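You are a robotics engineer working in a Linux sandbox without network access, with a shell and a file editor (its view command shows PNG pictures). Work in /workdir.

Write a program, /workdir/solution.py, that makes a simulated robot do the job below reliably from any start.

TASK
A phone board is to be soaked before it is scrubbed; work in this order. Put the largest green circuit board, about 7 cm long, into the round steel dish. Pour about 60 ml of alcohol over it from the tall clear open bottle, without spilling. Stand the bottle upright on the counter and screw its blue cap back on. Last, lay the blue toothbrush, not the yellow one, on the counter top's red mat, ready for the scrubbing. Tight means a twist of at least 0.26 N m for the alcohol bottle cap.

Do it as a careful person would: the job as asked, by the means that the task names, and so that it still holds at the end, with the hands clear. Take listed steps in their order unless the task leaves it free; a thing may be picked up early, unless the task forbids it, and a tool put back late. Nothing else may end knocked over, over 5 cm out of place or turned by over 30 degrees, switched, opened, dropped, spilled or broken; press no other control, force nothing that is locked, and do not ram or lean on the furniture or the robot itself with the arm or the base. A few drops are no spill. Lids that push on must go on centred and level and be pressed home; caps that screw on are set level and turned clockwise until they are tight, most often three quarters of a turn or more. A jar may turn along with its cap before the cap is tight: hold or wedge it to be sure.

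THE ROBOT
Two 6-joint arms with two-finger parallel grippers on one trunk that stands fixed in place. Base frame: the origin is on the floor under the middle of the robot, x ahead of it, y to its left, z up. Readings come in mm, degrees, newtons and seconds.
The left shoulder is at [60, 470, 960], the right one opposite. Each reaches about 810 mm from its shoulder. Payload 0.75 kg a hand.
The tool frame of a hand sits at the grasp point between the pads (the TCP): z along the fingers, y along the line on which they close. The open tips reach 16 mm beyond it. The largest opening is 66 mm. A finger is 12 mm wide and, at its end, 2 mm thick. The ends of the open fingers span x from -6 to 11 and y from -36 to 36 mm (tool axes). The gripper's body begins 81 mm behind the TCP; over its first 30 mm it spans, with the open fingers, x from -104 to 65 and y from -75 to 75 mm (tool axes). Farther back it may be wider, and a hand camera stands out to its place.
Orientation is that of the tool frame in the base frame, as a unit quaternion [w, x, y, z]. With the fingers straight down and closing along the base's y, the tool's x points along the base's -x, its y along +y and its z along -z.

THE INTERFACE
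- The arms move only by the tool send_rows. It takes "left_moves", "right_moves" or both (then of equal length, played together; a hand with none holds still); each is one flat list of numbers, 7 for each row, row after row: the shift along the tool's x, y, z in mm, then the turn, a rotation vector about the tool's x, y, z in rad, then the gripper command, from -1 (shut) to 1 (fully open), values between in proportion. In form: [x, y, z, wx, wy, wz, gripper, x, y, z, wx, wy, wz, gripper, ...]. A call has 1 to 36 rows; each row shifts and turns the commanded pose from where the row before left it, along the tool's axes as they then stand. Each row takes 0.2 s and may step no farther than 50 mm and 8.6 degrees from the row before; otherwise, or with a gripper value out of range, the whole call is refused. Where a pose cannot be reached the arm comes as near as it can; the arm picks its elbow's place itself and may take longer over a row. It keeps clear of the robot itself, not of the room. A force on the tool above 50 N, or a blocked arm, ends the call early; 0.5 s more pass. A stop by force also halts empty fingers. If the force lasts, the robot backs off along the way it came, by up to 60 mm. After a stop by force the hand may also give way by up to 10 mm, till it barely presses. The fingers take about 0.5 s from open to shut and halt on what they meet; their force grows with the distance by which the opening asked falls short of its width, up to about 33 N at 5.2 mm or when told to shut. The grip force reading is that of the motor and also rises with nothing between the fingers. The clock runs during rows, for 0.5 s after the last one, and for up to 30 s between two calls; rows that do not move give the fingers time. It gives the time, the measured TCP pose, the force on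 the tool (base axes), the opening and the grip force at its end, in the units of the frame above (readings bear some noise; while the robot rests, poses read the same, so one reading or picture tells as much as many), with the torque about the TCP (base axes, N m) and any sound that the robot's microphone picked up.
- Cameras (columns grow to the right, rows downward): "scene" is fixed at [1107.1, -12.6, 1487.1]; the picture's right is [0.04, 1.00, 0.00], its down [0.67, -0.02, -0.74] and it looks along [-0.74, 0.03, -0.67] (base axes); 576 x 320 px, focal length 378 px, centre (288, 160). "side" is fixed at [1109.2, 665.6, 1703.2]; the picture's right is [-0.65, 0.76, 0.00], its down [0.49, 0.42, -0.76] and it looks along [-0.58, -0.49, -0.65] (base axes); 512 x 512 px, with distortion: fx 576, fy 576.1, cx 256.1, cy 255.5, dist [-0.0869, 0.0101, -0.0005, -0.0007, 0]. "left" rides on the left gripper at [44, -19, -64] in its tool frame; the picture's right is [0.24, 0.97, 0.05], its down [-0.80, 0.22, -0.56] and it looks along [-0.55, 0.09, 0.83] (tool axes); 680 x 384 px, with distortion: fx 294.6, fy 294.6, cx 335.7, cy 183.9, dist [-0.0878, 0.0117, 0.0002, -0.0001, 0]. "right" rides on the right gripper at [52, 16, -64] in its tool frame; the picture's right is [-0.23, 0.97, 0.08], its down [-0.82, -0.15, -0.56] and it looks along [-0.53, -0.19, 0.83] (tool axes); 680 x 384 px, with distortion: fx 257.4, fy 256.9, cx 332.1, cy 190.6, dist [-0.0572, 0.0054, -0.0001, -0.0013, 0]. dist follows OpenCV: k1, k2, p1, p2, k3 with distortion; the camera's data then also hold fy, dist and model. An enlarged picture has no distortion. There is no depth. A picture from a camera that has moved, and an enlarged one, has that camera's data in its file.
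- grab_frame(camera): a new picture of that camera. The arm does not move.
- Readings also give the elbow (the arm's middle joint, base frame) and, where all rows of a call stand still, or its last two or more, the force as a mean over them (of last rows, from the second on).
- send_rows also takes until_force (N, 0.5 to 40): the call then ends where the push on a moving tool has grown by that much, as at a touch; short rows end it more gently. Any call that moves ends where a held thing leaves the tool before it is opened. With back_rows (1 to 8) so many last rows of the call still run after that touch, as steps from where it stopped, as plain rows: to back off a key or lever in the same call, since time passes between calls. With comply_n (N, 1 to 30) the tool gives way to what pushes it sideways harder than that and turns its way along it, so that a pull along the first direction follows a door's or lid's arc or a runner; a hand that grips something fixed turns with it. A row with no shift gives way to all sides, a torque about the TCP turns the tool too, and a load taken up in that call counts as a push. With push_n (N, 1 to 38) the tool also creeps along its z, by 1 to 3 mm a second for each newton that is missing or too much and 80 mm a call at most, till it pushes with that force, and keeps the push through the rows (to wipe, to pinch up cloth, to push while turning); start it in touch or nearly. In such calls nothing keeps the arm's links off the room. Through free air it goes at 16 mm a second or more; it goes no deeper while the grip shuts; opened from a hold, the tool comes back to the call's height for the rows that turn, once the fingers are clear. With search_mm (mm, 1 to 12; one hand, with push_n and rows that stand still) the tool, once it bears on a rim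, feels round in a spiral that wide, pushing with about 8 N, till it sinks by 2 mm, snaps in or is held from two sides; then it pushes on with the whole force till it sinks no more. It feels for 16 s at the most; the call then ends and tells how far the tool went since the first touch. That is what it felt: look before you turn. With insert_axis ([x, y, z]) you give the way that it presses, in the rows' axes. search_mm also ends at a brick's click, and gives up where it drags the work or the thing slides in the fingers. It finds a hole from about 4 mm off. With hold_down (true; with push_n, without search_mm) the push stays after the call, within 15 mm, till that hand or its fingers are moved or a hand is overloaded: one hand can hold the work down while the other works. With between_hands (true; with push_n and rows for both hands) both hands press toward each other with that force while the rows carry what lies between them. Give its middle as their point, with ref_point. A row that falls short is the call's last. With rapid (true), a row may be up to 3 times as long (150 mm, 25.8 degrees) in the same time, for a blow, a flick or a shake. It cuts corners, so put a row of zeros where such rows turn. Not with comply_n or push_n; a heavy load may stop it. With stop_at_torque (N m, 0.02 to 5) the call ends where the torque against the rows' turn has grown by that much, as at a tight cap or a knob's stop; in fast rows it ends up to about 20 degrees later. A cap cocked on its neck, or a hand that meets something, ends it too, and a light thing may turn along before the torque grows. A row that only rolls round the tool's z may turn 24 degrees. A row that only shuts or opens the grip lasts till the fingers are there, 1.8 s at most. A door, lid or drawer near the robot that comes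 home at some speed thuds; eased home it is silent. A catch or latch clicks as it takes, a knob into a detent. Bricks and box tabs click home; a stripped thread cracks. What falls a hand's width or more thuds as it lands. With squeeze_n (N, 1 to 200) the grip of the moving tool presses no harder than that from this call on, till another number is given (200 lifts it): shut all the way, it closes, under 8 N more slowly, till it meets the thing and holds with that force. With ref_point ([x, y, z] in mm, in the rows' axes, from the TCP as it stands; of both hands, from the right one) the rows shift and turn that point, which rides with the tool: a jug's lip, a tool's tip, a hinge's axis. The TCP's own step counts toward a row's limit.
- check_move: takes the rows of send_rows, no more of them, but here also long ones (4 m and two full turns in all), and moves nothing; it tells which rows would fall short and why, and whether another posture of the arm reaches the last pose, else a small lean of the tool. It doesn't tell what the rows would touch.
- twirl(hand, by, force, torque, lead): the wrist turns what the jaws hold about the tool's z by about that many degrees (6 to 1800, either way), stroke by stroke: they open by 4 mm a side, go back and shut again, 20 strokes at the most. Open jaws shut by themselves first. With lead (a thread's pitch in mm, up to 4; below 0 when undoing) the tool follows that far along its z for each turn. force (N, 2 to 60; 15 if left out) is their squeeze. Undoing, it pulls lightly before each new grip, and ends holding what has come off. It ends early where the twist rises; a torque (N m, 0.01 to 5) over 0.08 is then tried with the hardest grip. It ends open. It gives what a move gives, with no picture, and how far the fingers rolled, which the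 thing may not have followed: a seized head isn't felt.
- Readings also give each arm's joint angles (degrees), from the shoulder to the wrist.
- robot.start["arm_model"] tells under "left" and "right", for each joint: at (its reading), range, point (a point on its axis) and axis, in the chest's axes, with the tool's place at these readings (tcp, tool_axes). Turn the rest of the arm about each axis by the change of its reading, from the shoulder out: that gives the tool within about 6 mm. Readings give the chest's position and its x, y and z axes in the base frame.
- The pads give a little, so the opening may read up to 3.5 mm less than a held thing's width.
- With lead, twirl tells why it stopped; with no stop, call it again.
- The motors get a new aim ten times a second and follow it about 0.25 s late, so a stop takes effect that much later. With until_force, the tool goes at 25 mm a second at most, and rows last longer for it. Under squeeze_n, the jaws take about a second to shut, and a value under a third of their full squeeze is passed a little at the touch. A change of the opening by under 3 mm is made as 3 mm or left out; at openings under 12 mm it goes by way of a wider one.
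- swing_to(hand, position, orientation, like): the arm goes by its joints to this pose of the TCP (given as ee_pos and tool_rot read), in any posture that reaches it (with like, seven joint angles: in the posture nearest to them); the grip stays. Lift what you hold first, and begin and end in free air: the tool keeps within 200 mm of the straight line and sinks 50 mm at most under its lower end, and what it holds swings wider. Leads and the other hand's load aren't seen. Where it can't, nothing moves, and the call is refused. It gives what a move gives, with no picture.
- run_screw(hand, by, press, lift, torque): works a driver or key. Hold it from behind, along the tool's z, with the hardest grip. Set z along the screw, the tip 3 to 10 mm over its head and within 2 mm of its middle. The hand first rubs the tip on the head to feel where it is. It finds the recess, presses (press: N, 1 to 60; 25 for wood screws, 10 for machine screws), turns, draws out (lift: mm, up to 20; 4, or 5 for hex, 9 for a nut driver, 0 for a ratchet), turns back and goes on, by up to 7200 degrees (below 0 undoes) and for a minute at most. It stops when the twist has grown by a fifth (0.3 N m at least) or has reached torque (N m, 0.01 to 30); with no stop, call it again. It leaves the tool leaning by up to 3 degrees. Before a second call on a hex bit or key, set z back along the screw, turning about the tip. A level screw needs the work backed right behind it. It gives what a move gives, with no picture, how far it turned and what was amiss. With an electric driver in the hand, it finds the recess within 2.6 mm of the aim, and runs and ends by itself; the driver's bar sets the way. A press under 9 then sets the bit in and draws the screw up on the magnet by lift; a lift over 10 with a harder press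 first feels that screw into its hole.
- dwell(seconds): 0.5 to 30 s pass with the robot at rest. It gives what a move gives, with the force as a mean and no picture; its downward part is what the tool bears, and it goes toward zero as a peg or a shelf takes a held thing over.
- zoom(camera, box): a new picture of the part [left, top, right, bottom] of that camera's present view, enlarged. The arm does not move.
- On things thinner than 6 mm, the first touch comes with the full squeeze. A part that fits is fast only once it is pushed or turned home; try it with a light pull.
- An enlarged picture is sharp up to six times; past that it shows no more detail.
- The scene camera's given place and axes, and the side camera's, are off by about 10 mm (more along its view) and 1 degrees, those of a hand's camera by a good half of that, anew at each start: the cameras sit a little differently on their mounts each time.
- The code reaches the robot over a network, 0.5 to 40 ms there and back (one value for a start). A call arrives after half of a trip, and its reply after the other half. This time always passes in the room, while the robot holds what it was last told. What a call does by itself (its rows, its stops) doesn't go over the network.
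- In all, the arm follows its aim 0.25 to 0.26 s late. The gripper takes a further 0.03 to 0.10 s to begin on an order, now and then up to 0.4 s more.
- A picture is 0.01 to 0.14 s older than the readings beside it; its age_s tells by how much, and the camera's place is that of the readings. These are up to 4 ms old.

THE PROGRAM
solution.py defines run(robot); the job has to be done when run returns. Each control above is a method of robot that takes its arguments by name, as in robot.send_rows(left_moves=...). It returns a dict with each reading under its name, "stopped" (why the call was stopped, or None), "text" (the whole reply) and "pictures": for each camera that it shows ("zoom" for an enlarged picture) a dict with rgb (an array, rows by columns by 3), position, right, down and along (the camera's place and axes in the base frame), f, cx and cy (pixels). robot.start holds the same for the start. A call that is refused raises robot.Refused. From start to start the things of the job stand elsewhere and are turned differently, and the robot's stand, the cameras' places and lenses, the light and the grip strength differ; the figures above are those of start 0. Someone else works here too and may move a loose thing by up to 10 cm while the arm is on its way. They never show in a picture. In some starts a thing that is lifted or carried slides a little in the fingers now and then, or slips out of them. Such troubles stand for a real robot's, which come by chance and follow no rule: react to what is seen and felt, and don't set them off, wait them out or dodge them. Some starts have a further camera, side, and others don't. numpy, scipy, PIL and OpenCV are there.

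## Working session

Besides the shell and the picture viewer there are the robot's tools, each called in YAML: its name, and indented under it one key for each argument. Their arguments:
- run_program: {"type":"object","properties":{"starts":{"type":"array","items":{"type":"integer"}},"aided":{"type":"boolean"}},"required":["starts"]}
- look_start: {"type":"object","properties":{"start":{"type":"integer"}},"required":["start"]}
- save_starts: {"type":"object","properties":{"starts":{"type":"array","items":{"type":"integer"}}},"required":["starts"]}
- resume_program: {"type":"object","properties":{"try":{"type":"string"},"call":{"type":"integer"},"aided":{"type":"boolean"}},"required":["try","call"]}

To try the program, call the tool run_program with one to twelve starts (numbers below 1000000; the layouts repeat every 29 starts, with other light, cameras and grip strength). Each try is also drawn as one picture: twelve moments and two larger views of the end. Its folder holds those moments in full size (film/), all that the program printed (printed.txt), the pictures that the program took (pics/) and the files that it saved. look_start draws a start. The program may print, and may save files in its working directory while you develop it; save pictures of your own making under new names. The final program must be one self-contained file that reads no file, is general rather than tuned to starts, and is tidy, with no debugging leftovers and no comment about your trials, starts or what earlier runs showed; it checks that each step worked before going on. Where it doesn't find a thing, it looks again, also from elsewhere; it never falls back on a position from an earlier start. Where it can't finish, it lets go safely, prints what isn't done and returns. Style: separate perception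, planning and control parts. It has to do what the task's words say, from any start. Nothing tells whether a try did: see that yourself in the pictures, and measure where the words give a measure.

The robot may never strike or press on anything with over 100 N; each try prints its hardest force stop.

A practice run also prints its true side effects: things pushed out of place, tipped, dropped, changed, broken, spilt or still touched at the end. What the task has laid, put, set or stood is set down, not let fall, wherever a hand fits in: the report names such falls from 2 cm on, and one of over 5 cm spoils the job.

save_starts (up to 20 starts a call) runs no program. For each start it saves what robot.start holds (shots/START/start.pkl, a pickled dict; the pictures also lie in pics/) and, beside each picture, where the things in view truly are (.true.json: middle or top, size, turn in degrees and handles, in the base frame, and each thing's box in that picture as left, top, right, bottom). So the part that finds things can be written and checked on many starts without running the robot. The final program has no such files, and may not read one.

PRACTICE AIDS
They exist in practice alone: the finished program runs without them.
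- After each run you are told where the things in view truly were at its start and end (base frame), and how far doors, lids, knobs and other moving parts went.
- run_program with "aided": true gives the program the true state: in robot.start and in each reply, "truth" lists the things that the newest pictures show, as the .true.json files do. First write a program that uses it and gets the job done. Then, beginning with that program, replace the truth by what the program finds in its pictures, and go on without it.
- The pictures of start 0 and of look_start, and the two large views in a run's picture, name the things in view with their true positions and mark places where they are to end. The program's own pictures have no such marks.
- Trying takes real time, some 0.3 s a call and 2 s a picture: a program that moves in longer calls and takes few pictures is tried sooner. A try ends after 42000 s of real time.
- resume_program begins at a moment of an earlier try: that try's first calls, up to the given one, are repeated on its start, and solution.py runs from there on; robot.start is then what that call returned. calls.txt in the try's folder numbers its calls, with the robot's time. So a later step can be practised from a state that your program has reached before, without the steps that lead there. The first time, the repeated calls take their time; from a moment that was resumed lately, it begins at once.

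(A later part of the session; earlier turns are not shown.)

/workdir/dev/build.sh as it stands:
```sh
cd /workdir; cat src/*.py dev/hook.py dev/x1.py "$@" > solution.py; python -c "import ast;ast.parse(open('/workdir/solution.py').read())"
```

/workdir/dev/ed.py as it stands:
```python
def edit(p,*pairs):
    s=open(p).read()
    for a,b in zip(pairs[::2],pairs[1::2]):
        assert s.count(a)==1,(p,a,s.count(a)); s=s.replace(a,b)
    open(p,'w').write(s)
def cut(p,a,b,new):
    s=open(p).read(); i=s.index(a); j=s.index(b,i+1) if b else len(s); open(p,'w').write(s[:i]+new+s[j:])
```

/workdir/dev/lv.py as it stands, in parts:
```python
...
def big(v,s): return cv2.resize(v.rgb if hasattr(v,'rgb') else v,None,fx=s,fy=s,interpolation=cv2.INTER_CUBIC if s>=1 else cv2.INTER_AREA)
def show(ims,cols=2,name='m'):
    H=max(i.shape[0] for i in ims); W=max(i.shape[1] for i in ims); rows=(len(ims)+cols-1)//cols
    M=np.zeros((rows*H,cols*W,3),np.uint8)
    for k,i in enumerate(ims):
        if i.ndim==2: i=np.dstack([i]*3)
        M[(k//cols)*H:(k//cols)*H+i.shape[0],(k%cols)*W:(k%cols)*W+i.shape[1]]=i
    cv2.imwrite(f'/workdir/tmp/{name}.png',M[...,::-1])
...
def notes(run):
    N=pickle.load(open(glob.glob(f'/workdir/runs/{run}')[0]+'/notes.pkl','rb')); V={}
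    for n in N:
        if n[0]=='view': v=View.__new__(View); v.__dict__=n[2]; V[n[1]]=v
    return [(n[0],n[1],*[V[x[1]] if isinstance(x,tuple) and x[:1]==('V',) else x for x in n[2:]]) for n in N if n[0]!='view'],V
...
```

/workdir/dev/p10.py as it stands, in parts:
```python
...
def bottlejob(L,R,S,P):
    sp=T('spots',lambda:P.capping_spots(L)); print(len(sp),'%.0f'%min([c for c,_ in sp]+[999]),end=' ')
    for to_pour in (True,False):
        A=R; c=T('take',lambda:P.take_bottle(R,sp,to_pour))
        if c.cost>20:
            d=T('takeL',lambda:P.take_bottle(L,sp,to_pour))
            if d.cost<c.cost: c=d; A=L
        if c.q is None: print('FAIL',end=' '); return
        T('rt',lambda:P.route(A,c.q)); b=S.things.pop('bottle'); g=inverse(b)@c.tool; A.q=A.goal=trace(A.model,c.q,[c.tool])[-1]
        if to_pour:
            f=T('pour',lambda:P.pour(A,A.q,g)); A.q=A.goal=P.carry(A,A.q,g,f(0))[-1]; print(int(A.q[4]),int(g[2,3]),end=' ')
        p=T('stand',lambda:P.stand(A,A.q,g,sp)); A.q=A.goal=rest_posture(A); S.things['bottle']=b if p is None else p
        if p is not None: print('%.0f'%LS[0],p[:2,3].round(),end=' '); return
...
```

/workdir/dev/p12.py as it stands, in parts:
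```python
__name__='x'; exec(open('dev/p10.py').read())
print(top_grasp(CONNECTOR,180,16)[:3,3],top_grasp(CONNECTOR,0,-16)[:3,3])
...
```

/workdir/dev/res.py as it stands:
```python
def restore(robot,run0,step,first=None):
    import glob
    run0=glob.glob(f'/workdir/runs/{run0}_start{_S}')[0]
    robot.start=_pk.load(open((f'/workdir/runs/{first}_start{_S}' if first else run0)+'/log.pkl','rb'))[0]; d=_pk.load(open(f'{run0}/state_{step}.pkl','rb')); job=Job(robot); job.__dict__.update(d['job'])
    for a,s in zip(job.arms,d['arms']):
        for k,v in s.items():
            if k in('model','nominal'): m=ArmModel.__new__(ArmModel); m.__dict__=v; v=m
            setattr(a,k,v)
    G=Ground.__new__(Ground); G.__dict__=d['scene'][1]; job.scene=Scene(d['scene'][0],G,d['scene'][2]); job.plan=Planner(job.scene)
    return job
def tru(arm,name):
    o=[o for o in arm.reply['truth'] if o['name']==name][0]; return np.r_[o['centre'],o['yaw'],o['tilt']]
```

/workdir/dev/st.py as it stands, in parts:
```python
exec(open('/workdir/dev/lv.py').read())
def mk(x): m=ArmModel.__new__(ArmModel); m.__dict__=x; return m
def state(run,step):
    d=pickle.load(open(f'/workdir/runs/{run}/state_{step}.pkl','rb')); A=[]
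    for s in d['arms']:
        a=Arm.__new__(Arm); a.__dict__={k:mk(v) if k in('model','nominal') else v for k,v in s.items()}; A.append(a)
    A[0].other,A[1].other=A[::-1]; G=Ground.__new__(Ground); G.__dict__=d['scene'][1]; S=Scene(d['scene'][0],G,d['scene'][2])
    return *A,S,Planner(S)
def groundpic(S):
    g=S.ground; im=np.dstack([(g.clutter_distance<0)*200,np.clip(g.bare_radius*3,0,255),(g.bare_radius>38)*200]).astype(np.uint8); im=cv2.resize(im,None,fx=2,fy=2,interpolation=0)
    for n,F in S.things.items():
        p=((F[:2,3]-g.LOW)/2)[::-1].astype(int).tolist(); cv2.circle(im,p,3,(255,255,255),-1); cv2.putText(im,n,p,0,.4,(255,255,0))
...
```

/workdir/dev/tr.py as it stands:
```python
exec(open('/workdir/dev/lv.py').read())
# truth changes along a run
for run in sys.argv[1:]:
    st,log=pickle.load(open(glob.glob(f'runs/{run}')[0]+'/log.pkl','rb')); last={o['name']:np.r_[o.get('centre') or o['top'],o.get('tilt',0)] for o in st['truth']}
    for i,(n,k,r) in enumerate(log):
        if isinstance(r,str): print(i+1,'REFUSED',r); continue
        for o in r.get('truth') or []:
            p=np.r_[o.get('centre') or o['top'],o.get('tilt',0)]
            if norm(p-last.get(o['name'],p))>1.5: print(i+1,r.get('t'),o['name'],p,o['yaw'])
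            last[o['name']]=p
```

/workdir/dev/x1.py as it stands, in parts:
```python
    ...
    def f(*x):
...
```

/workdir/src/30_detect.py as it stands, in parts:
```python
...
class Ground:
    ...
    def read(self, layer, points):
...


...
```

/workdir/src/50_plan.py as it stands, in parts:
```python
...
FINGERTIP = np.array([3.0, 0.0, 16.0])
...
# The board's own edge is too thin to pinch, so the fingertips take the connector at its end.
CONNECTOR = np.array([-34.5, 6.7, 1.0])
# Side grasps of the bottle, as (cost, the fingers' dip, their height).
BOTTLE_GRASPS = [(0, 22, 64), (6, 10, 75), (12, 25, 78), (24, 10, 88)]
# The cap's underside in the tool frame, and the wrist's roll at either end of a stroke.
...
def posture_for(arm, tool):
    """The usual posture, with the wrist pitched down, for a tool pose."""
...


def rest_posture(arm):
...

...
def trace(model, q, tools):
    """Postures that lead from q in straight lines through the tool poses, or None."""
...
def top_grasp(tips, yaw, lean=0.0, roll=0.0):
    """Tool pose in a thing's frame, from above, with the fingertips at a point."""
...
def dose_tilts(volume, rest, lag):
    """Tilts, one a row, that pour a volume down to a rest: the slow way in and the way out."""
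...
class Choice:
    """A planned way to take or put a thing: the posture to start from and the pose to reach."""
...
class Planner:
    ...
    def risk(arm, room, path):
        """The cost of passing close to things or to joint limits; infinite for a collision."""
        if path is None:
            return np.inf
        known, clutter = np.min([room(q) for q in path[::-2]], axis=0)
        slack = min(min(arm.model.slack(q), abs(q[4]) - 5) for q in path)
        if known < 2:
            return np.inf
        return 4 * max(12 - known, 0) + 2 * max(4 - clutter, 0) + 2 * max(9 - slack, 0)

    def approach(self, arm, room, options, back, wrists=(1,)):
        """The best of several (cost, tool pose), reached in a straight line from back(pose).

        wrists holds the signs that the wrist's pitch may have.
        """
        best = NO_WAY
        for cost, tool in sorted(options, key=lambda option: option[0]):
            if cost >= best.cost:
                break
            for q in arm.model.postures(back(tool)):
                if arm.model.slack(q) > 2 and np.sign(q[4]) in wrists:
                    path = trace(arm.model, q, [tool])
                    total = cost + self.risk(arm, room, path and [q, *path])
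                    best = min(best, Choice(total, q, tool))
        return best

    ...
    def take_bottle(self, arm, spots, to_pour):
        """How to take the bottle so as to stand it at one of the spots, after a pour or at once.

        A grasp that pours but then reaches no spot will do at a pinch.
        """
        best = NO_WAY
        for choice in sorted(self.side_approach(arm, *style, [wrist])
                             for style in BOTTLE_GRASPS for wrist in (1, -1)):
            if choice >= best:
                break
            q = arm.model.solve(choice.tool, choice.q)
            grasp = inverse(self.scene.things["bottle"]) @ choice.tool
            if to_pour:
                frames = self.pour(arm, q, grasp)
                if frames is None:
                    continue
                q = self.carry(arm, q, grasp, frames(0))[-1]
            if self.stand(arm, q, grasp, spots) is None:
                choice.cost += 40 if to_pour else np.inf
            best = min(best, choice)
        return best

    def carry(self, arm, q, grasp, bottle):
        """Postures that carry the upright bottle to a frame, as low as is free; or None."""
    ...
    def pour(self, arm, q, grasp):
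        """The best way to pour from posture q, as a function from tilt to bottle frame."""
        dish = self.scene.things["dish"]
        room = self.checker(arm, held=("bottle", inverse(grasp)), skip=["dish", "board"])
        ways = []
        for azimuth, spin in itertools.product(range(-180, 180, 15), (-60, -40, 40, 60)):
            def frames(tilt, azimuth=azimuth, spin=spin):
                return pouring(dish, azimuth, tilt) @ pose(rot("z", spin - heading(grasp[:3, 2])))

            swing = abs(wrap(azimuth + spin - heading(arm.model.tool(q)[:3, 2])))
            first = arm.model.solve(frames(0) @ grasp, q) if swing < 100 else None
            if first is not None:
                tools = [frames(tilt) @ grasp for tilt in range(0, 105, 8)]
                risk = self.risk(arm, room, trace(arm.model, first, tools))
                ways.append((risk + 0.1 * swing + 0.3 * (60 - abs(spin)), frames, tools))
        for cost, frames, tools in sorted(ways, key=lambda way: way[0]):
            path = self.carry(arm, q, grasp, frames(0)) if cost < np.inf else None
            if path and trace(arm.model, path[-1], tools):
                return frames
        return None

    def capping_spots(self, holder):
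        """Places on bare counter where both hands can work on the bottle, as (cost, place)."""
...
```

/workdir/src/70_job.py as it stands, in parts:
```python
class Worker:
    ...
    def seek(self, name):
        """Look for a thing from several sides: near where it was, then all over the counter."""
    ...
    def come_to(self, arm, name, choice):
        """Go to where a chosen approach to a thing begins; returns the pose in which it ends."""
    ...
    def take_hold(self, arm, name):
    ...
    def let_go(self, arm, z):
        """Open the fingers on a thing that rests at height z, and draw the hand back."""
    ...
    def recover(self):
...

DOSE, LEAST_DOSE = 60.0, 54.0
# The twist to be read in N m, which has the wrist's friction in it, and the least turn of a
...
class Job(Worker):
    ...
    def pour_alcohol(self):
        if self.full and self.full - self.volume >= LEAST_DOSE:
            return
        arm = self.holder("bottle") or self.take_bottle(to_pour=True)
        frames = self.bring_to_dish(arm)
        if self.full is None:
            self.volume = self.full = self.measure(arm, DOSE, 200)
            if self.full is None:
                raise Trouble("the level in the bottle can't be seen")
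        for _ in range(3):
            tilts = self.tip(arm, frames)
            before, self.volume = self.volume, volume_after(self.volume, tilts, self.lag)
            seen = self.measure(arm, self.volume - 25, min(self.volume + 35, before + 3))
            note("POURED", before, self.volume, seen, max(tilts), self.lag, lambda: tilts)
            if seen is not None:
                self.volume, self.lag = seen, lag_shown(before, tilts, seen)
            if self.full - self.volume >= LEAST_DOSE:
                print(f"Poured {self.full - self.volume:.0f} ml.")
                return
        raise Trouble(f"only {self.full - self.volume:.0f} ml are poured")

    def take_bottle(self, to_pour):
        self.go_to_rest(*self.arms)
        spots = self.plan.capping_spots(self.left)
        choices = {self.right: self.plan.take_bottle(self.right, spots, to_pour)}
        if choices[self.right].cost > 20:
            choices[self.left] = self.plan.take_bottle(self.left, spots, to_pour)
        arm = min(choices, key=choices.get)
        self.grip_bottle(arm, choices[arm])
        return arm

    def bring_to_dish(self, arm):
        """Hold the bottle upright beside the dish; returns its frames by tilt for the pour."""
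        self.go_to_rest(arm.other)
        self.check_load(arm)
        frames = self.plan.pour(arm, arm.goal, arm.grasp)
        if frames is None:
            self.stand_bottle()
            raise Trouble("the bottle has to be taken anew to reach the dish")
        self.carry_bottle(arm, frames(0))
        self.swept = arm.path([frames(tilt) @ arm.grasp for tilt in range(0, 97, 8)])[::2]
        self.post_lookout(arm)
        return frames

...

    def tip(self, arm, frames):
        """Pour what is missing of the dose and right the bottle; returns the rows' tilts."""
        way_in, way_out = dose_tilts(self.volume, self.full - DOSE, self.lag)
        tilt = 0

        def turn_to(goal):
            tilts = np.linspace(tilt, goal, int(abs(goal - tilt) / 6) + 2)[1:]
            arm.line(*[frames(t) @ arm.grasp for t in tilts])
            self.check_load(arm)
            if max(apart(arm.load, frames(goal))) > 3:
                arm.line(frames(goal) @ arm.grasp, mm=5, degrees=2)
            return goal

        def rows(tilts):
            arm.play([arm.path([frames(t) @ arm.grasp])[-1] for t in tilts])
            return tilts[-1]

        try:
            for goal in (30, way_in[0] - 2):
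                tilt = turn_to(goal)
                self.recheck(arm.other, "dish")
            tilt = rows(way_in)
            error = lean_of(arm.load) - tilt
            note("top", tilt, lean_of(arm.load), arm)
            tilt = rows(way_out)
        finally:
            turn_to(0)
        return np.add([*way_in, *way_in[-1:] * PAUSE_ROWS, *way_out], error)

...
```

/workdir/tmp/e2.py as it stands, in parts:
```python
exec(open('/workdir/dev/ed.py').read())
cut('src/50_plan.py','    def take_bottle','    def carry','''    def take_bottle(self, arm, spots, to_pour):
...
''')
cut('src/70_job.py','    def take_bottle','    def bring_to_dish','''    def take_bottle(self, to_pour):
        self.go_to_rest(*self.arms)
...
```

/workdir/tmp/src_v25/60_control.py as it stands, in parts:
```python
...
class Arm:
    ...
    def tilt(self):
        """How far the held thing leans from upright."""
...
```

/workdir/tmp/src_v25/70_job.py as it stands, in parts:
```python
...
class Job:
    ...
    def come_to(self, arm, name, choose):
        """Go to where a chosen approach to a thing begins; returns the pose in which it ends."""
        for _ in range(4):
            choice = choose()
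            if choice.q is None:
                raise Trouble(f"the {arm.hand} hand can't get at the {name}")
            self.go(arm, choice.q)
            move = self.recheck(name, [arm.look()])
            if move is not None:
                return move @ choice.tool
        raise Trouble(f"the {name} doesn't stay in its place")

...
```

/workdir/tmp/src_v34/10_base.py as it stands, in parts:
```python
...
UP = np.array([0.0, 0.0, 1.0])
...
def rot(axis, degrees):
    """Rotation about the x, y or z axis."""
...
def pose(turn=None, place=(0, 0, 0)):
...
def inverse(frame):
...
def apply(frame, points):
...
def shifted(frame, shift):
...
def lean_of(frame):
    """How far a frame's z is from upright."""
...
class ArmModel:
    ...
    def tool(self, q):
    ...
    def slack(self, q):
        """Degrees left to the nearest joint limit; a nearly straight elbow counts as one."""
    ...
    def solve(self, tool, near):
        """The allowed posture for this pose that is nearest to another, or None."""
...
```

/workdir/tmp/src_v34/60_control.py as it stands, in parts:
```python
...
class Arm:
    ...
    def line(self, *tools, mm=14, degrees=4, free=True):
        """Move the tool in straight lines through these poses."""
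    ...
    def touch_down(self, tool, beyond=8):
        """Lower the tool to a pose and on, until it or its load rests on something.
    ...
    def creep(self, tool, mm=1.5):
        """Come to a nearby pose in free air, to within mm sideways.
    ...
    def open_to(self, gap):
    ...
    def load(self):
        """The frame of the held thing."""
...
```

```bash
cd /workdir && sed -n '/step put_board/,/step pour/p' runs/035_start0/notes.txt | cut -c1-150; for s in 0 1 8 13; do echo == $s; grep -E "POURED|true tilt| top |hooked|seated|rise|regrip|turned|share blue|TROUB| true " runs/035_start$s/notes.txt | cut -c1-150; done
```

```text
52 91.6 step put_board_in_dish 
55 119.5 confirm board 0.20 0.92 [0.7 1.1 0.7] 1.32 V55
60 127.9 creep 0 [0.1 0.7 1.3] 0.28
61 129.4 touch 0 [ 0.   0.8 -0.6] 6.30
62 130.7 touch 2 [ 0.6  0.7 -0.6] 6.60
63 132.1 touch 4 [ 1.7  0.3 -0.8] 9.80
65 135.1 hold board 0.00
65 135.1 TROUBLE the left hand missed the board Trouble
72 144.9 confirm board 0.27 0.94 [ 5.  -7.9 -0.1] 8.98 V72
77 155.2 creep 0 [-0.2 -0.1  0.2] 0.48
78 156.8 touch 0 [-0.1  0.1  0.5] 6.10
79 158.1 touch 2 [-0.4  0.2 -0.4] 6.90
80 159.4 touch 4 [ 0.1 -0.3 -0.7] 9.50
82 162.4 hold board 8.00
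85 169.7 confirm dish inf 1.00 [ 0.2 -0.3  0. ] 0.00 V85
90 177.4 creep 1 [-0.7 -0.2  3.3] 0.46
91 177.4 confirm dish inf 1.00 [-0.  0.  0.] 0.00 V91
92 180.3 lowered [-0.2  0.4  1.2] 28.26 
92 180.3 true [-2.  8.  1.] 29 0
97 188.4 confirm dish inf 1.00 [-1.6  1.1  0. ] 0.00 V97
97 188.4 in dish V97
97 188.4 share edge 0.75 V97
97 188.4 step pour_alcohol 
== 0
65 135.1 TROUBLE the left hand missed the board Trouble
92 180.3 true [-2.  8.  1.] 29 0
120 230.2 top 88.98 88.62 
120 230.2 true tilt 88 [823.0, 886.0] [422.0, -2.0, 855.0] [421.6  -1.8 854.9]
124 239.9 POURED 166.01 109.49 110.84 88.62 11.00 
173 324.8 hooked [-0.2 -0.7 -5.3] 
173 324.8 true [ 1.  0. 77.] 1 0
177 329.6 seated [-0.8 -0.6 -9.5] 
177 329.6 true [ 0.  0. 73.] 0 0
178 329.6 rise 0.96 [-0.   0.   0.1] V178
179 331.0 regrip [ 0.5 -0.2  0.2] 0.38 
179 331.0 true [ 1. -1. 72.] 1 1
189 346.8 turned True 276.00 
189 346.8 true [-1. -1. 70.] 1 0
193 350.9 share blue 1.00 V193
216 393.6 TROUBLE the right arm stopped: stopped in row 7 (right hand): the held thing left the tool; the commanded pose is now the measured one Troub
== 1
74 152.1 true [ 4.  5. -6.] 16 0
101 203.2 top 90.99 91.00 
101 203.2 true tilt 91 [816.0, 895.0] [450.0, 71.0, 856.0] [450.   75.3 856.8]
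105 213.1 POURED 147.29 87.31 89.16 91.00 11.00 
154 300.5 hooked [-0.3  0.5 -6.2] 
154 300.5 true [-1. -1. 76.] 0 0
158 305.4 seated [-0.1 -0.4 -9.4] 
158 305.4 true [ 0.  0. 72.] 0 0
159 305.4 rise 1.00 [-0.5 -0.1 -0.3] V159
160 306.7 regrip [ 0.  -0.7 -0.9] 0.65 
160 306.7 true [-1.  0. 73.] 0 0
173 325.8 turned True 278.80 
173 325.8 true [ 0. -1. 70.] 0 0
177 330.0 share blue 1.00 V177
== 8
66 135.9 TROUBLE the left hand missed the board Trouble
73 145.4 TROUBLE the board isn't where it was Trouble
104 201.4 true [-5. -5. -5.] 16 0
133 251.3 TROUBLE the right arm doesn't reach Trouble
149 278.4 TROUBLE the right arm doesn't reach Trouble
166 305.6 TROUBLE the bottle has to be taken anew to reach the dish Trouble
191 355.9 top 89.03 88.98 
191 355.9 true tilt 89 [810.0, 889.0] [465.0, 66.0, 850.0] [465.1  69.4 849.6]
195 365.8 POURED 165.51 106.07 106.89 88.98 11.00 
243 451.1 hooked [ 0.3  1.6 -6.3] 
243 451.1 true [ 0.  1. 77.] 0 0
247 456.0 seated [ -0.    0.6 -10.2] 
247 456.0 true [ 0.  0. 73.] 0 0
248 456.0 rise 1.00 [-0.1 -0.3  0.2] V248
249 457.4 regrip [ 0.4 -0.6  0.7] 0.27 
249 457.4 true [ 0.  0. 73.] 0 0
264 477.9 turned True 283.20 
264 477.9 true [ 0.  0. 70.] 0 0
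268 482.1 share blue 1.00 V268
== 13
78 157.8 true [ 6.  4. -6.] 16 0
105 213.5 top 89.58 89.34 
105 213.5 true tilt 90 [819.0, 900.0] [365.0, -52.0, 859.0] [366.7 -52.3 858.3]
109 223.2 POURED 160.59 102.68 92.12 89.34 11.00 
159 320.2 hooked [ 1.1  1.8 -0.4] 
159 320.2 true [ 0.  1. 82.] 1 0
174 342.7 hooked [-0.  -0.1 -6.8] 
174 342.7 true [-1.  0. 75.] 0 1
178 347.6 seated [-0.1  0.5 -9.6] 
178 347.6 true [ 0.  0. 73.] 0 0
179 347.6 rise 1.00 [ 0.2 -0.  -0.5] V179
180 349.1 regrip [ 0.8 -0.4 -0.6] 0.32 
180 349.1 true [ 0.  0. 73.] 0 0
192 366.8 turned True 277.10 
192 366.8 true [-1. -2. 69.] 2 2
196 371.0 share blue 1.00 V196
```

```bash
cd /workdir && export OMP_NUM_THREADS=1; python dev/tr.py 035_start0 | head -8; python dev/tr.py 035_start0 | grep -i brush | head -20; sed -n '/step lay/,$p' runs/035_start0/notes.txt | cut -c1-150; cat > tmp/a.py <<'EOF'
exec(open('/workdir/dev/st.py').read())
for run,rng in (('035_start0',[55,60,61,62,63,64,65,66,72,77,78,79,80,81,82]),):
    L,R,S,P=state(run,'put_board_in_dish'); st,log=pickle.load(open(f'runs/{run}/log.pkl','rb'))
    for i in rng:
        n,k,r=log[i-1]
        if 'left_joint angles' not in r: continue
        L.read(r); T={o['name']:o for o in r.get('truth') or []}; b=T.get('donor board')
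        print(i,n,apply(L.tool,FINGERTIP),lean_of(L.tool).round(1),L.tool[2,:2],r['left_finger_gap'],b and (b['centre'],b['yaw'],b['tilt']), b and apply(inverse(pose(rot('z',b['yaw']),b['centre'])),apply(L.tool,FINGERTIP)))
N,V=notes('035_start0'); 
show([big(V[55].rgb[40:300,180:520],2.4),big(V[72].rgb[40:300,180:520],2.4)])
EOF
python tmp/a.py; ls runs/035_start0/pics | sed -n 28,40p
```

```text
65 135.1 donor board [450. 325. 784.   0.] -110.0
83 164.3 donor board [452. 324. 809.   0.] -108.0
84 169.7 donor board [508.   3. 859.  30.] 151.0
86 171.3 donor board [503.  -1. 851.  30.] 151.0
87 172.8 donor board [509.   4. 849.  30.] 151.0
88 174.3 donor board [508.   6. 841.  30.] 151.0
89 175.9 donor board [503.  -5. 865.  31.] 151.0
90 177.4 donor board [508.   4. 847.  30.] 151.0
215 391.0 old toothbrush [ 413. -294.  814.    0.] -108.0
216 393.6 old toothbrush [ 497. -248.  789.    0.] -101.0
247 446.5 old toothbrush [ 498. -248.  813.    0.] -101.0
248 449.7 old toothbrush [656. -95. 828.  28.] -86.0
250 451.2 old toothbrush [653. -92. 814.  28.] -85.0
251 452.7 old toothbrush [652. -94. 798.  28.] -85.0
252 454.3 old toothbrush [655. -95. 796.  28.] -86.0
253 455.8 old toothbrush [658. -95. 795.  28.] -86.0
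258 461.8 old toothbrush [660. -94. 791.   0.] -84.0
258 461.8 toothbrush [719. -88. 791.   0.] 97.0
199 365.9 step lay_brush_on_mat 
202 372.8 confirm brush inf 0.90 [ 0.5 -0.2  0. ] 0.64 V202
205 375.8 confirm brush inf 0.83 [-0.1  0.   0. ] 0.00 V205
210 383.5 creep 1 [-0.9  0.6  0.1] 0.38
211 384.8 touch 0 [-0.3  0.4  0.8] 6.40
212 386.1 touch 2 [-0.2  0.4  0.9] 10.20
214 389.1 hold brush 14.20
216 393.6 TROUBLE the right arm stopped: stopped in row 7 (right hand): the held thing left the tool; the commanded pose is now the measured one Troub
229 414.8 locate brush 2 0.79 1.00 [ 498.1 -246.7  781.7] -100.92
232 421.7 confirm brush inf 1.00 [ 0.2 -0.   0. ] 0.03 V232
232 421.7 on mat V232
233 423.9 red 0.00 970
236 431.1 confirm brush inf 0.93 [-0.3  0.1  0. ] 0.14 V236
239 434.4 confirm brush inf 0.84 [ 0.3 -0.1  0. ] 0.18 V239
242 439.0 creep 0 [-0.1  0.3  0.9] 0.38
243 440.3 touch 0 [-1.1 -0.3  0.6] 7.80
244 441.6 touch 2 [-0.9 -0.3  0.6] 11.20
246 444.6 hold brush 14.40
249 449.7 red 1.00 369
252 454.3 creep 0 [-0.5  0.5 -1.2] 0.25
253 455.8 touch 0 [1.8 0.5 5.2] 5.20
254 457.1 touch 2 [2.1 0.5 4.6] 6.20
255 458.4 touch 4 [2.2 0.5 3.7] 6.40
256 459.7 touch 6 [2.6 0.7 3.6] 6.90
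262 467.4 confirm brush inf 0.89 [-1.1 -0.1  0. ] 2.04 V262
262 467.4 on mat V262
263 470.8 red 1.00 961
60 send_rows [467.17 362.77 789.67] 179.9 [-0. -0.] 18.2 ([444.0, 333.0, 784.0], -119.0, 0) [-37.27   5.83   5.67]
61 send_rows [467.13 362.87 782.78] 179.9 [-0.  0.] 18.2 ([444.0, 333.0, 784.0], -119.0, 0) [-37.33   5.75  -1.22]
62 send_rows [467.71 362.77 782.81] 179.8 [-0.  0.] 18.2 ([445.0, 333.0, 784.0], -119.0, 0) [-37.05   5.43  -1.19]
63 send_rows [468.94 362.36 782.63] 179.5 [-0.    0.01] 18.2 ([446.0, 332.0, 784.0], -119.0, 0) [-37.68   5.35  -1.37]
64 send_rows [468.95 362.45 782.63] 179.5 [-0.    0.01] 18.2 ([446.0, 332.0, 784.0], -119.0, 0) [-37.75   5.31  -1.37]
65 send_rows [469.08 362.26 782.88] 179.5 [-0.    0.01] 0.0 ([450.0, 325.0, 784.0], -110.0, 0) [-41.54   5.19  -1.12]
66 dwell [469.08 362.26 782.88] 179.5 [-0.    0.01] 0.0 ([450.0, 325.0, 784.0], -110.0, 0) [-41.54   5.19  -1.12]
77 send_rows [467.45 357.16 788.48] 179.8 [-0.  0.] 18.1 ([450.0, 325.0, 784.0], -110.0, 0) [-36.19   5.4    4.48]
78 send_rows [467.6  357.39 783.84] 179.8 [-0.  0.] 18.1 ([450.0, 325.0, 784.0], -110.0, 0) [-36.46   5.46  -0.16]
79 send_rows [467.3  357.49 782.88] 179.8 [-0.  0.] 18.1 ([450.0, 325.0, 784.0], -110.0, 0) [-36.45   5.14  -1.12]
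80 send_rows [467.83 357.   782.63] 179.6 [-0.    0.01] 18.1 ([451.0, 324.0, 784.0], -110.0, 0) [-36.77   4.53  -1.37]
81 send_rows [467.93 357.1  782.72] 179.6 [0.   0.01] 18.1 ([451.0, 325.0, 784.0], -110.0, 0) [-35.95   4.93  -1.28]
82 send_rows [467.98 357.   782.89] 179.6 [0.   0.01] 8.0 ([451.0, 324.0, 784.0], -107.0, 0) [-36.52   6.59  -1.11]
027_left.png
030_left.json
030_left.png
032_left.json
032_left.png
036_right.json
036_right.png
039_right.json
039_right.png
041_right.json
041_right.png
044_right.json
044_right.png
```

View /workdir/tmp/m.png

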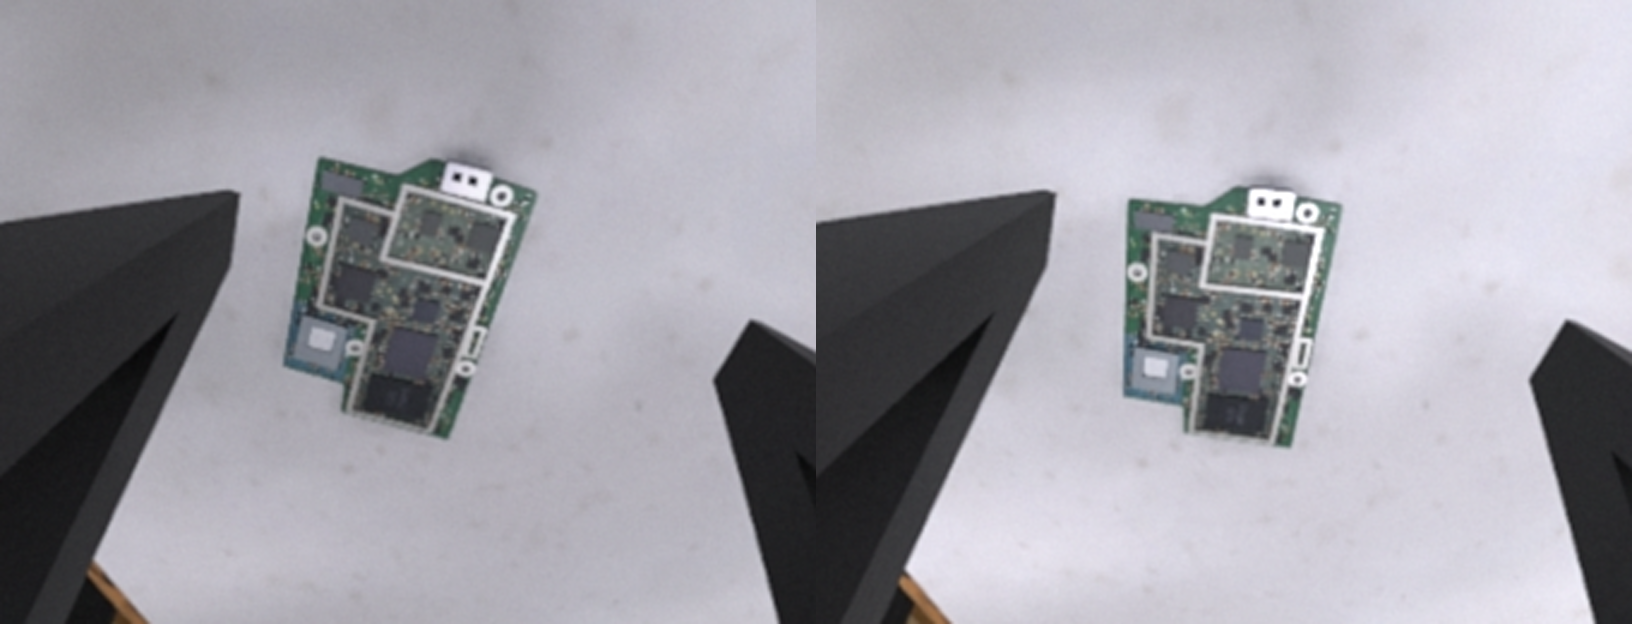

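```bash
cd /workdir && cat > dev/x2.py <<'EOF'
def _run(robot):
    global CONNECTOR
    job=restore(robot,'035','put_board_in_dish'); arm=job.left
    for way in (1,-1):
      for x in (-37,-35.5,-34,-32.5,-31,-29.5,-28):
        try:
            CONNECTOR=np.array([x,6.7,1.0])
            tool=job.scene.things['board']@top_grasp(CONNECTOR,90+90*way)
            arm.open_to(66)
            tool=job.come_to(arm,'board',Choice(0,posture_for(arm,shifted(tool,55*UP)),tool))
            arm.open_to(18); arm.line(shifted(tool,22*UP)); arm.creep(shifted(tool,5*UP),1.1); arm.touch_down(tool)
            at=apply(inverse(job.scene.things['board'])@arm.tool,FINGERTIP); t0=tru(arm,'donor board')
            print(way,x,at,end=' ')
            job.take_hold(arm,'board'); t1=tru(arm,'donor board'); low=arm.tool
            arm.line(shifted(low,15*UP),mm=8); t2=tru(arm,'donor board')
            print(arm.gap,t1-t0,t2-t0)
            arm.line(shifted(low,1*UP),mm=8); job.let_go(arm,job.scene.counter)
        except Trouble as e:
            print(e); job.recover()
            if 'board' in job.mislaid: job.seek('board')
EOF
sh dev/build.sh dev/res.py dev/x2.py; python - <<'EOF'
import pickle
st=pickle.load(open('/workdir/runs/035_start0/log.pkl','rb'))[0]
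print([o for o in st['truth'] if o['name']=='donor board'])
EOF
```

```text
[{'name': 'donor board', 'centre': [444.0, 333.0, 784.0], 'size': [68.0, 43.0, 4.0], 'yaw': -119.0, 'tilt': 0, 'foot_top_z': [782.0, 786.0]}]
```

resume_program:
  try: "035_start0"
  call: 52
  aided: true

```text
start 0: the program ran to its end; ended at 487 s after 239 calls; force stops 0; side effects: none; picture: runs/036_start0/film.png
truly, at the start (base frame, mm): donor board middle [444.0, 333.0, 784.0], turned -119.0 degrees; steel wash dish middle [511.0, -4.0, 803.0], turned 31.0 degrees; alcohol bottle middle [395.0, -82.0, 856.0], turned 21.0 degrees; repair counter top [699.0, 156.0, 782.0], turned 94.0 degrees; old toothbrush middle [413.0, -293.0, 789.0], turned -108.0 degrees; red heat mat top [659.0, -93.0, 784.0], turned 96.0 degrees; alcohol bottle cap middle [436.0, -152.0, 790.0], turned 58.0 degrees; dispenser dish middle [697.0, -317.0, 881.0], slid to -0.0 (shut 0.0, open 5.0)
truly, at the end (base frame, mm): donor board middle [463.0, 228.0, 784.0], turned -60.0 degrees; steel wash dish middle [511.0, -4.0, 803.0], turned 31.0 degrees; alcohol bottle middle [395.0, -82.0, 856.0], turned 21.0 degrees; repair counter top [699.0, 156.0, 782.0], turned 94.0 degrees; old toothbrush middle [413.0, -293.0, 789.0], turned -108.0 degrees; red heat mat top [659.0, -93.0, 784.0], turned 96.0 degrees; screen warmer plug middle [644.0, 322.0, 815.0], turned 94.0 degrees; black glue cap middle [618.0, 144.0, 794.0], turned -86.0 degrees; black glue tube middle [621.0, 104.0, 789.0], turned -86.0 degrees; clear glue cap middle [653.0, 146.0, 794.0], turned -86.0 degrees; cell charger plug middle [638.0, 411.0, 815.0], turned 94.0 degrees; clear glue tube middle [656.0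, 106.0, 789.0], turned -86.0 degrees; hex screwdriver middle [698.0, 127.0, 831.0], turned 94.0 degrees; screen warmer cord middle [729.0, 271.0, 797.0]; tripoint screwdriver middle [702.0, 109.0, 831.0], turned 94.0 degrees; UV lamp plug middle [633.0, 498.0, 815.0], turned 94.0 degrees
truly, parts that move: dispenser dish slides from 0 (shut) to 5 (open) mm: -0 at the start, -0 to -0 on the way, -0 at the end; earpiece drawer slides from 0 (shut) to 90 (open) mm: -0 at the start, -0 to -0 on the way, -0 at the end; motor drawer slides from 0 (shut) to 90 (open) mm: 0 at the start, 0 to 0 on the way, 0 at the end; ringer drawer slides from 0 (shut) to 90 (open) mm: 0 at the start, 0 to 0 on the way, 0 at the end; shield drawer slides from 0 (shut) to 90 (open) mm: 0 at the start, 0 to 0 on the way, 0 at the end; sim tray drawer slides from 0 (shut) to 90 (open) mm: 0 at the start, 0 to 0 on the way, 0 at the end
1 -37 [-36.2   5.   -0.6] the left hand missed the board
the board isn't where it was
1 -34 [-33.8   6.8   0.1] 7.6 [0. 0. 0. 1. 0.] [ 0. -3. 16.  1.  0.]
1 -32.5 [-32.4   7.3   0. ] 7.6 [ 2. -1.  0.  2.  0.] [ 3. -2. 16.  1.  0.]
1 -31 [-32.1   6.3   0. ] 7.8 [-1.  1.  0. -1.  0.] [ 1.  0. 17. -1.  0.]
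1 -29.5 [-29.6   7.8   1.3] 8.0 [1. 0. 0. 0. 0.] [ 3. -1. 16.  0.  0.]
1 -28 [-28.1   6.6   1.3] 7.6 [0. 0. 0. 1. 0.] [ 0.  0. 16.  1.  0.]
-1 -37 [-37.4   5.8  -0.5] the left arm stopped: stopped in row 2 (left hand): the held thing left the tool; the commanded pose is now the measured one
the board isn't where it was
-1 -34 [-35.2   5.3  -0.2] the left hand missed the board
the board isn't where it was
-1 -31 [-30.    9.1   0.6] 7.6 [3. 2. 0. 1. 0.] [ 4.  1. 17.  1.  0.]
-1 -29.5 [-28.6   7.8   1.6] 8.0 [0. 0. 0. 0. 0.] [ 1.  0. 16.  0.  0.]
-1 -28 [-29.3   6.7   1.9] 7.6 [ 0. -1.  0.  0.  0.] [ 1. -1. 15.  0.  0.]
```

```bash
cd /workdir && export OMP_NUM_THREADS=1; sed -i 's/CONNECTOR = np.array(\[-34.5, 6.7, 1.0\])/CONNECTOR = np.array([-31.5, 6.7, 1.0])/' src/50_plan.py; cat > tmp/a.py <<'EOF'
exec(open('/workdir/dev/st.py').read())
run='035_start8'
L,R,S,P=state(run,'pour_alcohol'); st,log=pickle.load(open(f'runs/{run}/log.pkl','rb'))
print(R.model.limits.T)
for i in (118,122,125,128,145,178,182,184,188,191): r=log[i-1][2]; print(i,r.get('right_joint angles'),r.get('left_joint angles'))
L.q=L.goal=rest_posture(L)
sp=P.capping_spots(L)
for A in (R,L):
    c=P.take_bottle(A,sp,True); print(c.cost,c.q)
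    q=A.model.solve(c.tool,c.q); g=inverse(S.things['bottle'])@c.tool; f=P.pour(A,q,g); q=P.carry(A,q,g,f(0))[-1]
    for t in range(0,105,8): q=trace(A.model,q,[f(t)@g])[-1]; print(t,q,A.model.slack(q).round(1))
EOF
python tmp/a.py
```

```text
[[-175. -104.    2. -175. -105. -175.]
 [ 175.   70.  178.  175.  126.  175.]]
118 [54.7, 48.9, 0.0, 89.9, 48.9, -45.9, -28.1] [14.8, -13.1, 0.0, 98.5, -0.3, 93.5, -38.2]
122 [39.2, 62.7, 0.0, 56.0, -76.8, -48.2, 62.3] [14.8, -13.1, 0.0, 98.5, -0.3, 93.5, -38.2]
125 [42.6, 55.2, 0.0, 61.9, -90.8, -33.0, 48.7] [40.1, 5.5, 0.0, 100.6, -3.7, 37.6, -98.5]
128 [50.5, 51.6, 0.0, 68.8, -98.6, -3.4, 20.3] [40.1, 5.5, 0.0, 100.6, -3.7, 37.6, -98.5]
145 [50.6, 51.6, 0.0, 69.1, -100.6, -3.1, 21.8] [40.0, 5.2, 0.0, 100.9, -3.5, 37.5, -98.8]
178 [36.6, 37.7, 0.0, 107.3, 120.0, 47.5, -145.1] [14.7, -13.1, 0.0, 98.5, -0.3, 93.4, -38.4]
182 [38.8, 58.4, 0.0, 58.7, 84.5, 51.6, -105.2] [14.7, -13.1, 0.0, 98.5, -0.3, 93.4, -38.4]
184 [44.4, 51.1, 0.0, 59.9, 47.0, 37.7, -88.6] [43.5, 5.3, 0.0, 101.0, -6.4, 37.6, -93.9]
188 [56.2, 54.4, 0.0, 53.4, -26.4, 42.7, -46.1] [43.5, 5.3, 0.0, 101.0, -6.4, 37.6, -93.9]
191 [59.6, 57.6, 0.0, 48.1, -40.9, 51.7, -42.2] [43.5, 5.3, 0.0, 101.0, -6.4, 37.6, -93.9]
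7.2 [ 60.19  40.75 105.86  50.81 -53.84 -23.6 ]
0 [ 39.13  62.67  56.11 -76.64 -48.26  62.33] 7.3
8 [ 39.74  60.16  57.85 -80.74 -44.51  58.94] 9.8
16 [ 40.57  57.91  59.54 -84.62 -40.48  55.51] 12.1
24 [ 41.63  55.92  61.23 -88.21 -36.12  51.98] 14.1
32 [ 42.82  54.29  62.81 -91.6  -31.51  48.41] 15.7
40 [ 43.91  53.13  64.05 -94.97 -26.87  44.9 ] 16.9
48 [ 45.22  52.27  65.37 -97.74 -21.85  40.97] 17.7
56 [ 46.75  51.75  66.71 -99.67 -16.46  36.42] 18.3
64 [  48.49   51.6    67.98 -100.1   -10.71   30.61] 18.4
72 [ 49.93  51.77  68.82 -98.64  -5.16  22.92] 18.2
80 [ 51.35  51.33  69.56 -98.24   0.27  16.42] 18.7
88 [  52.91   51.11   70.19 -105.14    5.85   17.29] 18.9
96 [  54.56   50.99   70.69 -105.96   11.48   12.12] 19.0
104 [  56.28   51.19   70.99 -107.85   17.16    8.02] 18.8
0.0 [  64.71   42.07   94.23 -107.48   43.64  137.58]
0 [  55.33   21.87  142.41 -135.04   55.56  170.84] 4.2
8 [  56.11   19.01  140.73 -126.96   49.82  157.16] 17.8
16 [  56.98   17.31  138.41 -117.21   46.04  142.14] 32.9
24 [  57.9    16.77  135.54 -106.64   44.44  126.57] 42.5
32 [ 58.79  17.19 132.43 -96.54  44.89 111.66] 45.6
40 [ 59.51  18.21 129.61 -88.07  46.88  98.52] 48.4
48 [ 60.26  20.1  126.4  -81.05  50.01  86.95] 49.9
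56 [ 61.    22.74 122.81 -75.47  53.91  76.85] 47.3
64 [ 61.73  26.05 118.82 -71.12  58.33  67.94] 43.9
72 [ 62.26  29.1  115.51 -68.03  62.9   60.11] 40.9
80 [ 62.73  31.09 112.3  -65.4   68.11  51.85] 38.9
88 [ 63.19  33.37 108.85 -63.66  73.51  44.11] 36.6
96 [ 63.62  35.76 105.22 -62.69  79.07  36.58] 34.2
104 [ 64.03  38.44 101.42 -62.5   84.57  29.31] 31.6
```

```bash
cd /workdir && cat > tmp/e3.py <<'EOF'
exec(open('/workdir/dev/ed.py').read())
edit('src/50_plan.py',
'''abs(q[4]) - 5) for q in path)
        if known < 2:''','''abs(q[4]) - 10) for q in path)
        if known < 2 or slack < 0:''',
'''                frames = self.pour(arm, q, grasp)
                if frames is None:
                    continue
                q = self.carry(arm, q, grasp, frames(0))[-1]
''','''                cost, frames = self.pour(arm, q, grasp)
                choice.cost += cost
                if choice >= best:
                    continue
                q = self.carry(arm, q, grasp, frames(0))[-1]
''',
'"""The best way to pour from posture q, as a function from tilt to bottle frame."""','"""The best way to pour from posture q: its cost, and the bottle\'s frame by its tilt."""',
'''                return frames
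        return None
''','''                return cost, frames
        return np.inf, None
''')
edit('src/70_job.py','frames = self.plan.pour(arm, arm.goal, arm.grasp)','_, frames = self.plan.pour(arm, arm.goal, arm.grasp)',
'DOSE, LEAST_DOSE = 60.0, 54.0','''# In ml. The first part of the dose shows how the bottle pours, so that the rest comes out right.
DOSE, FIRST_PART, LEAST_DOSE = 60.0, 38.0, 55.0''',
'''        for _ in range(3):
            tilts = self.tip(arm, frames)''','''        for _ in range(4):
            dose = DOSE if self.volume < self.full else FIRST_PART
            tilts = self.tip(arm, frames, self.full - dose)''',
'''    def tip(self, arm, frames):
        """Pour what is missing of the dose and right the bottle; returns the rows' tilts."""
        way_in, way_out = dose_tilts(self.volume, self.full - DOSE, self.lag)''','''    def tip(self, arm, frames, rest):
        """Pour down to a rest and right the bottle again; returns the rows' tilts."""
        way_in, way_out = dose_tilts(self.volume, rest, self.lag)''',
'choices[self.right].cost > 20','choices[self.right].cost > 25')
edit('dev/p10.py',"P.pour(A,A.q,g))","P.pour(A,A.q,g)[1])",'c.cost>20','c.cost>25')
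EOF
python tmp/e3.py; export OMP_NUM_THREADS=1; (python dev/p10.py $(seq 0 14) > tmp/a.txt 2>&1 &  python dev/p10.py $(seq 15 28) > tmp/b.txt 2>&1; wait); cat tmp/a.txt tmp/b.txt | cut -d' ' -f1,3-; sh dev/build.sh
```

```text
0 10 37 take:4 31 62 39 [406. -44.] cap:0 brush:57 
1 16 0 take:10 48 62 6 [322. -72.] cap:0 brush:35 
2 16 18 take:13 55 62 23 [364. -44.] cap:0 brush:37 
3 16 55 take:8 46 62 57 [392. -16.] cap:5 brush:40 
4 16 11 take:0 39 62 13 [364. -72.] cap:0 brush:35 
5 16 2 take:0 41 62 6 [ 406. -142.] cap:0 brush:44 
6 16 36 take:6 54 62 40 [420. -44.] cap:0 brush:25 
7 16 9 take:inf takeL:2 -56 62 20 [322. -58.] cap:0 brush:15 
8 16 34 take:54 (take 3s) takeL:0 -56 62 46 [406. -44.] cap:0 brush:51 
9 16 1 take:18 46 62 30 [ 392. -100.] cap:0 brush:16 
10 16 30 take:3 34 62 45 [392. -30.] cap:1 brush:30 
11 16 6 take:7 -52 74 10 [ 378. -114.] cap:0 brush:24 
12 13 52 take:1 52 62 55 [462. -86.] cap:1 brush:44 
13 16 34 take:2 52 62 47 [ 378. -226.] cap:0 brush:42 
14 16 8 take:17 24 62 37 [392. -72.] cap:1 brush:18 
15 4 76 take:2 51 62 82 [ 490. -114.] cap:4 brush:22 
16 16 35 take:13 28 62 40 [350.  -2.] cap:0 brush:26 
17 16 3 take:11 42 62 20 [ 406. -100.] cap:1 brush:11 
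18 16 18 take:6 62 62 37 [420. -72.] cap:0 brush:44 
19 16 6 take:0 37 62 9 [336. -58.] cap:0 brush:15 
20 16 19 take:inf takeL:1 -62 62 43 [ 448. -170.] cap:1 brush:48 
21 16 4 take:7 42 62 9 [322. -72.] cap:0 brush:11 
22 16 6 take:13 44 74 15 [350. -58.] cap:0 brush:11 
23 16 5 take:9 50 62 10 [336. -72.] cap:0 brush:9 
24 16 1 take:86 takeL:3 -52 62 10 [350. -86.] cap:0 brush:9 
25 16 3 take:7 48 74 8 [ 364. -100.] cap:0 brush:20 
26 16 35 take:7 -51 74 38 [420. -58.] cap:1 brush:28 
27 16 23 take:9 -64 74 27 [ 448. -114.] cap:1 brush:15 
28 16 11 take:5 -43 62 17 [ 322. -128.] cap:0 brush:3 
```

```bash
cd /workdir && cat > tmp/e3.py <<'EOF'
exec(open('/workdir/dev/ed.py').read())
edit('src/50_plan.py','[(0, 22, 64), (6, 10, 75), (12, 25, 78), (24, 10, 88)]','[(0, 22, 64), (12, 10, 75), (18, 25, 78), (30, 10, 88)]',
'total = cost + self.risk(arm, room, path and [q, *path])','total = cost + 8 * (q[4] < 0) + self.risk(arm, room, path and [q, *path])')
EOF
python tmp/e3.py; sh dev/build.sh; cat > dev/sum.sh <<'EOF'
cd /workdir; for d in runs/$1_start*; do echo "== $d"; grep -E "POURED|hooked|seated|turned|TROUB|Error|hold board" $d/notes.txt | awk '{$2="";print}' | cut -c1-110 | tr '\n' ';'; echo; done
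EOF
```

```text
(no output)
```

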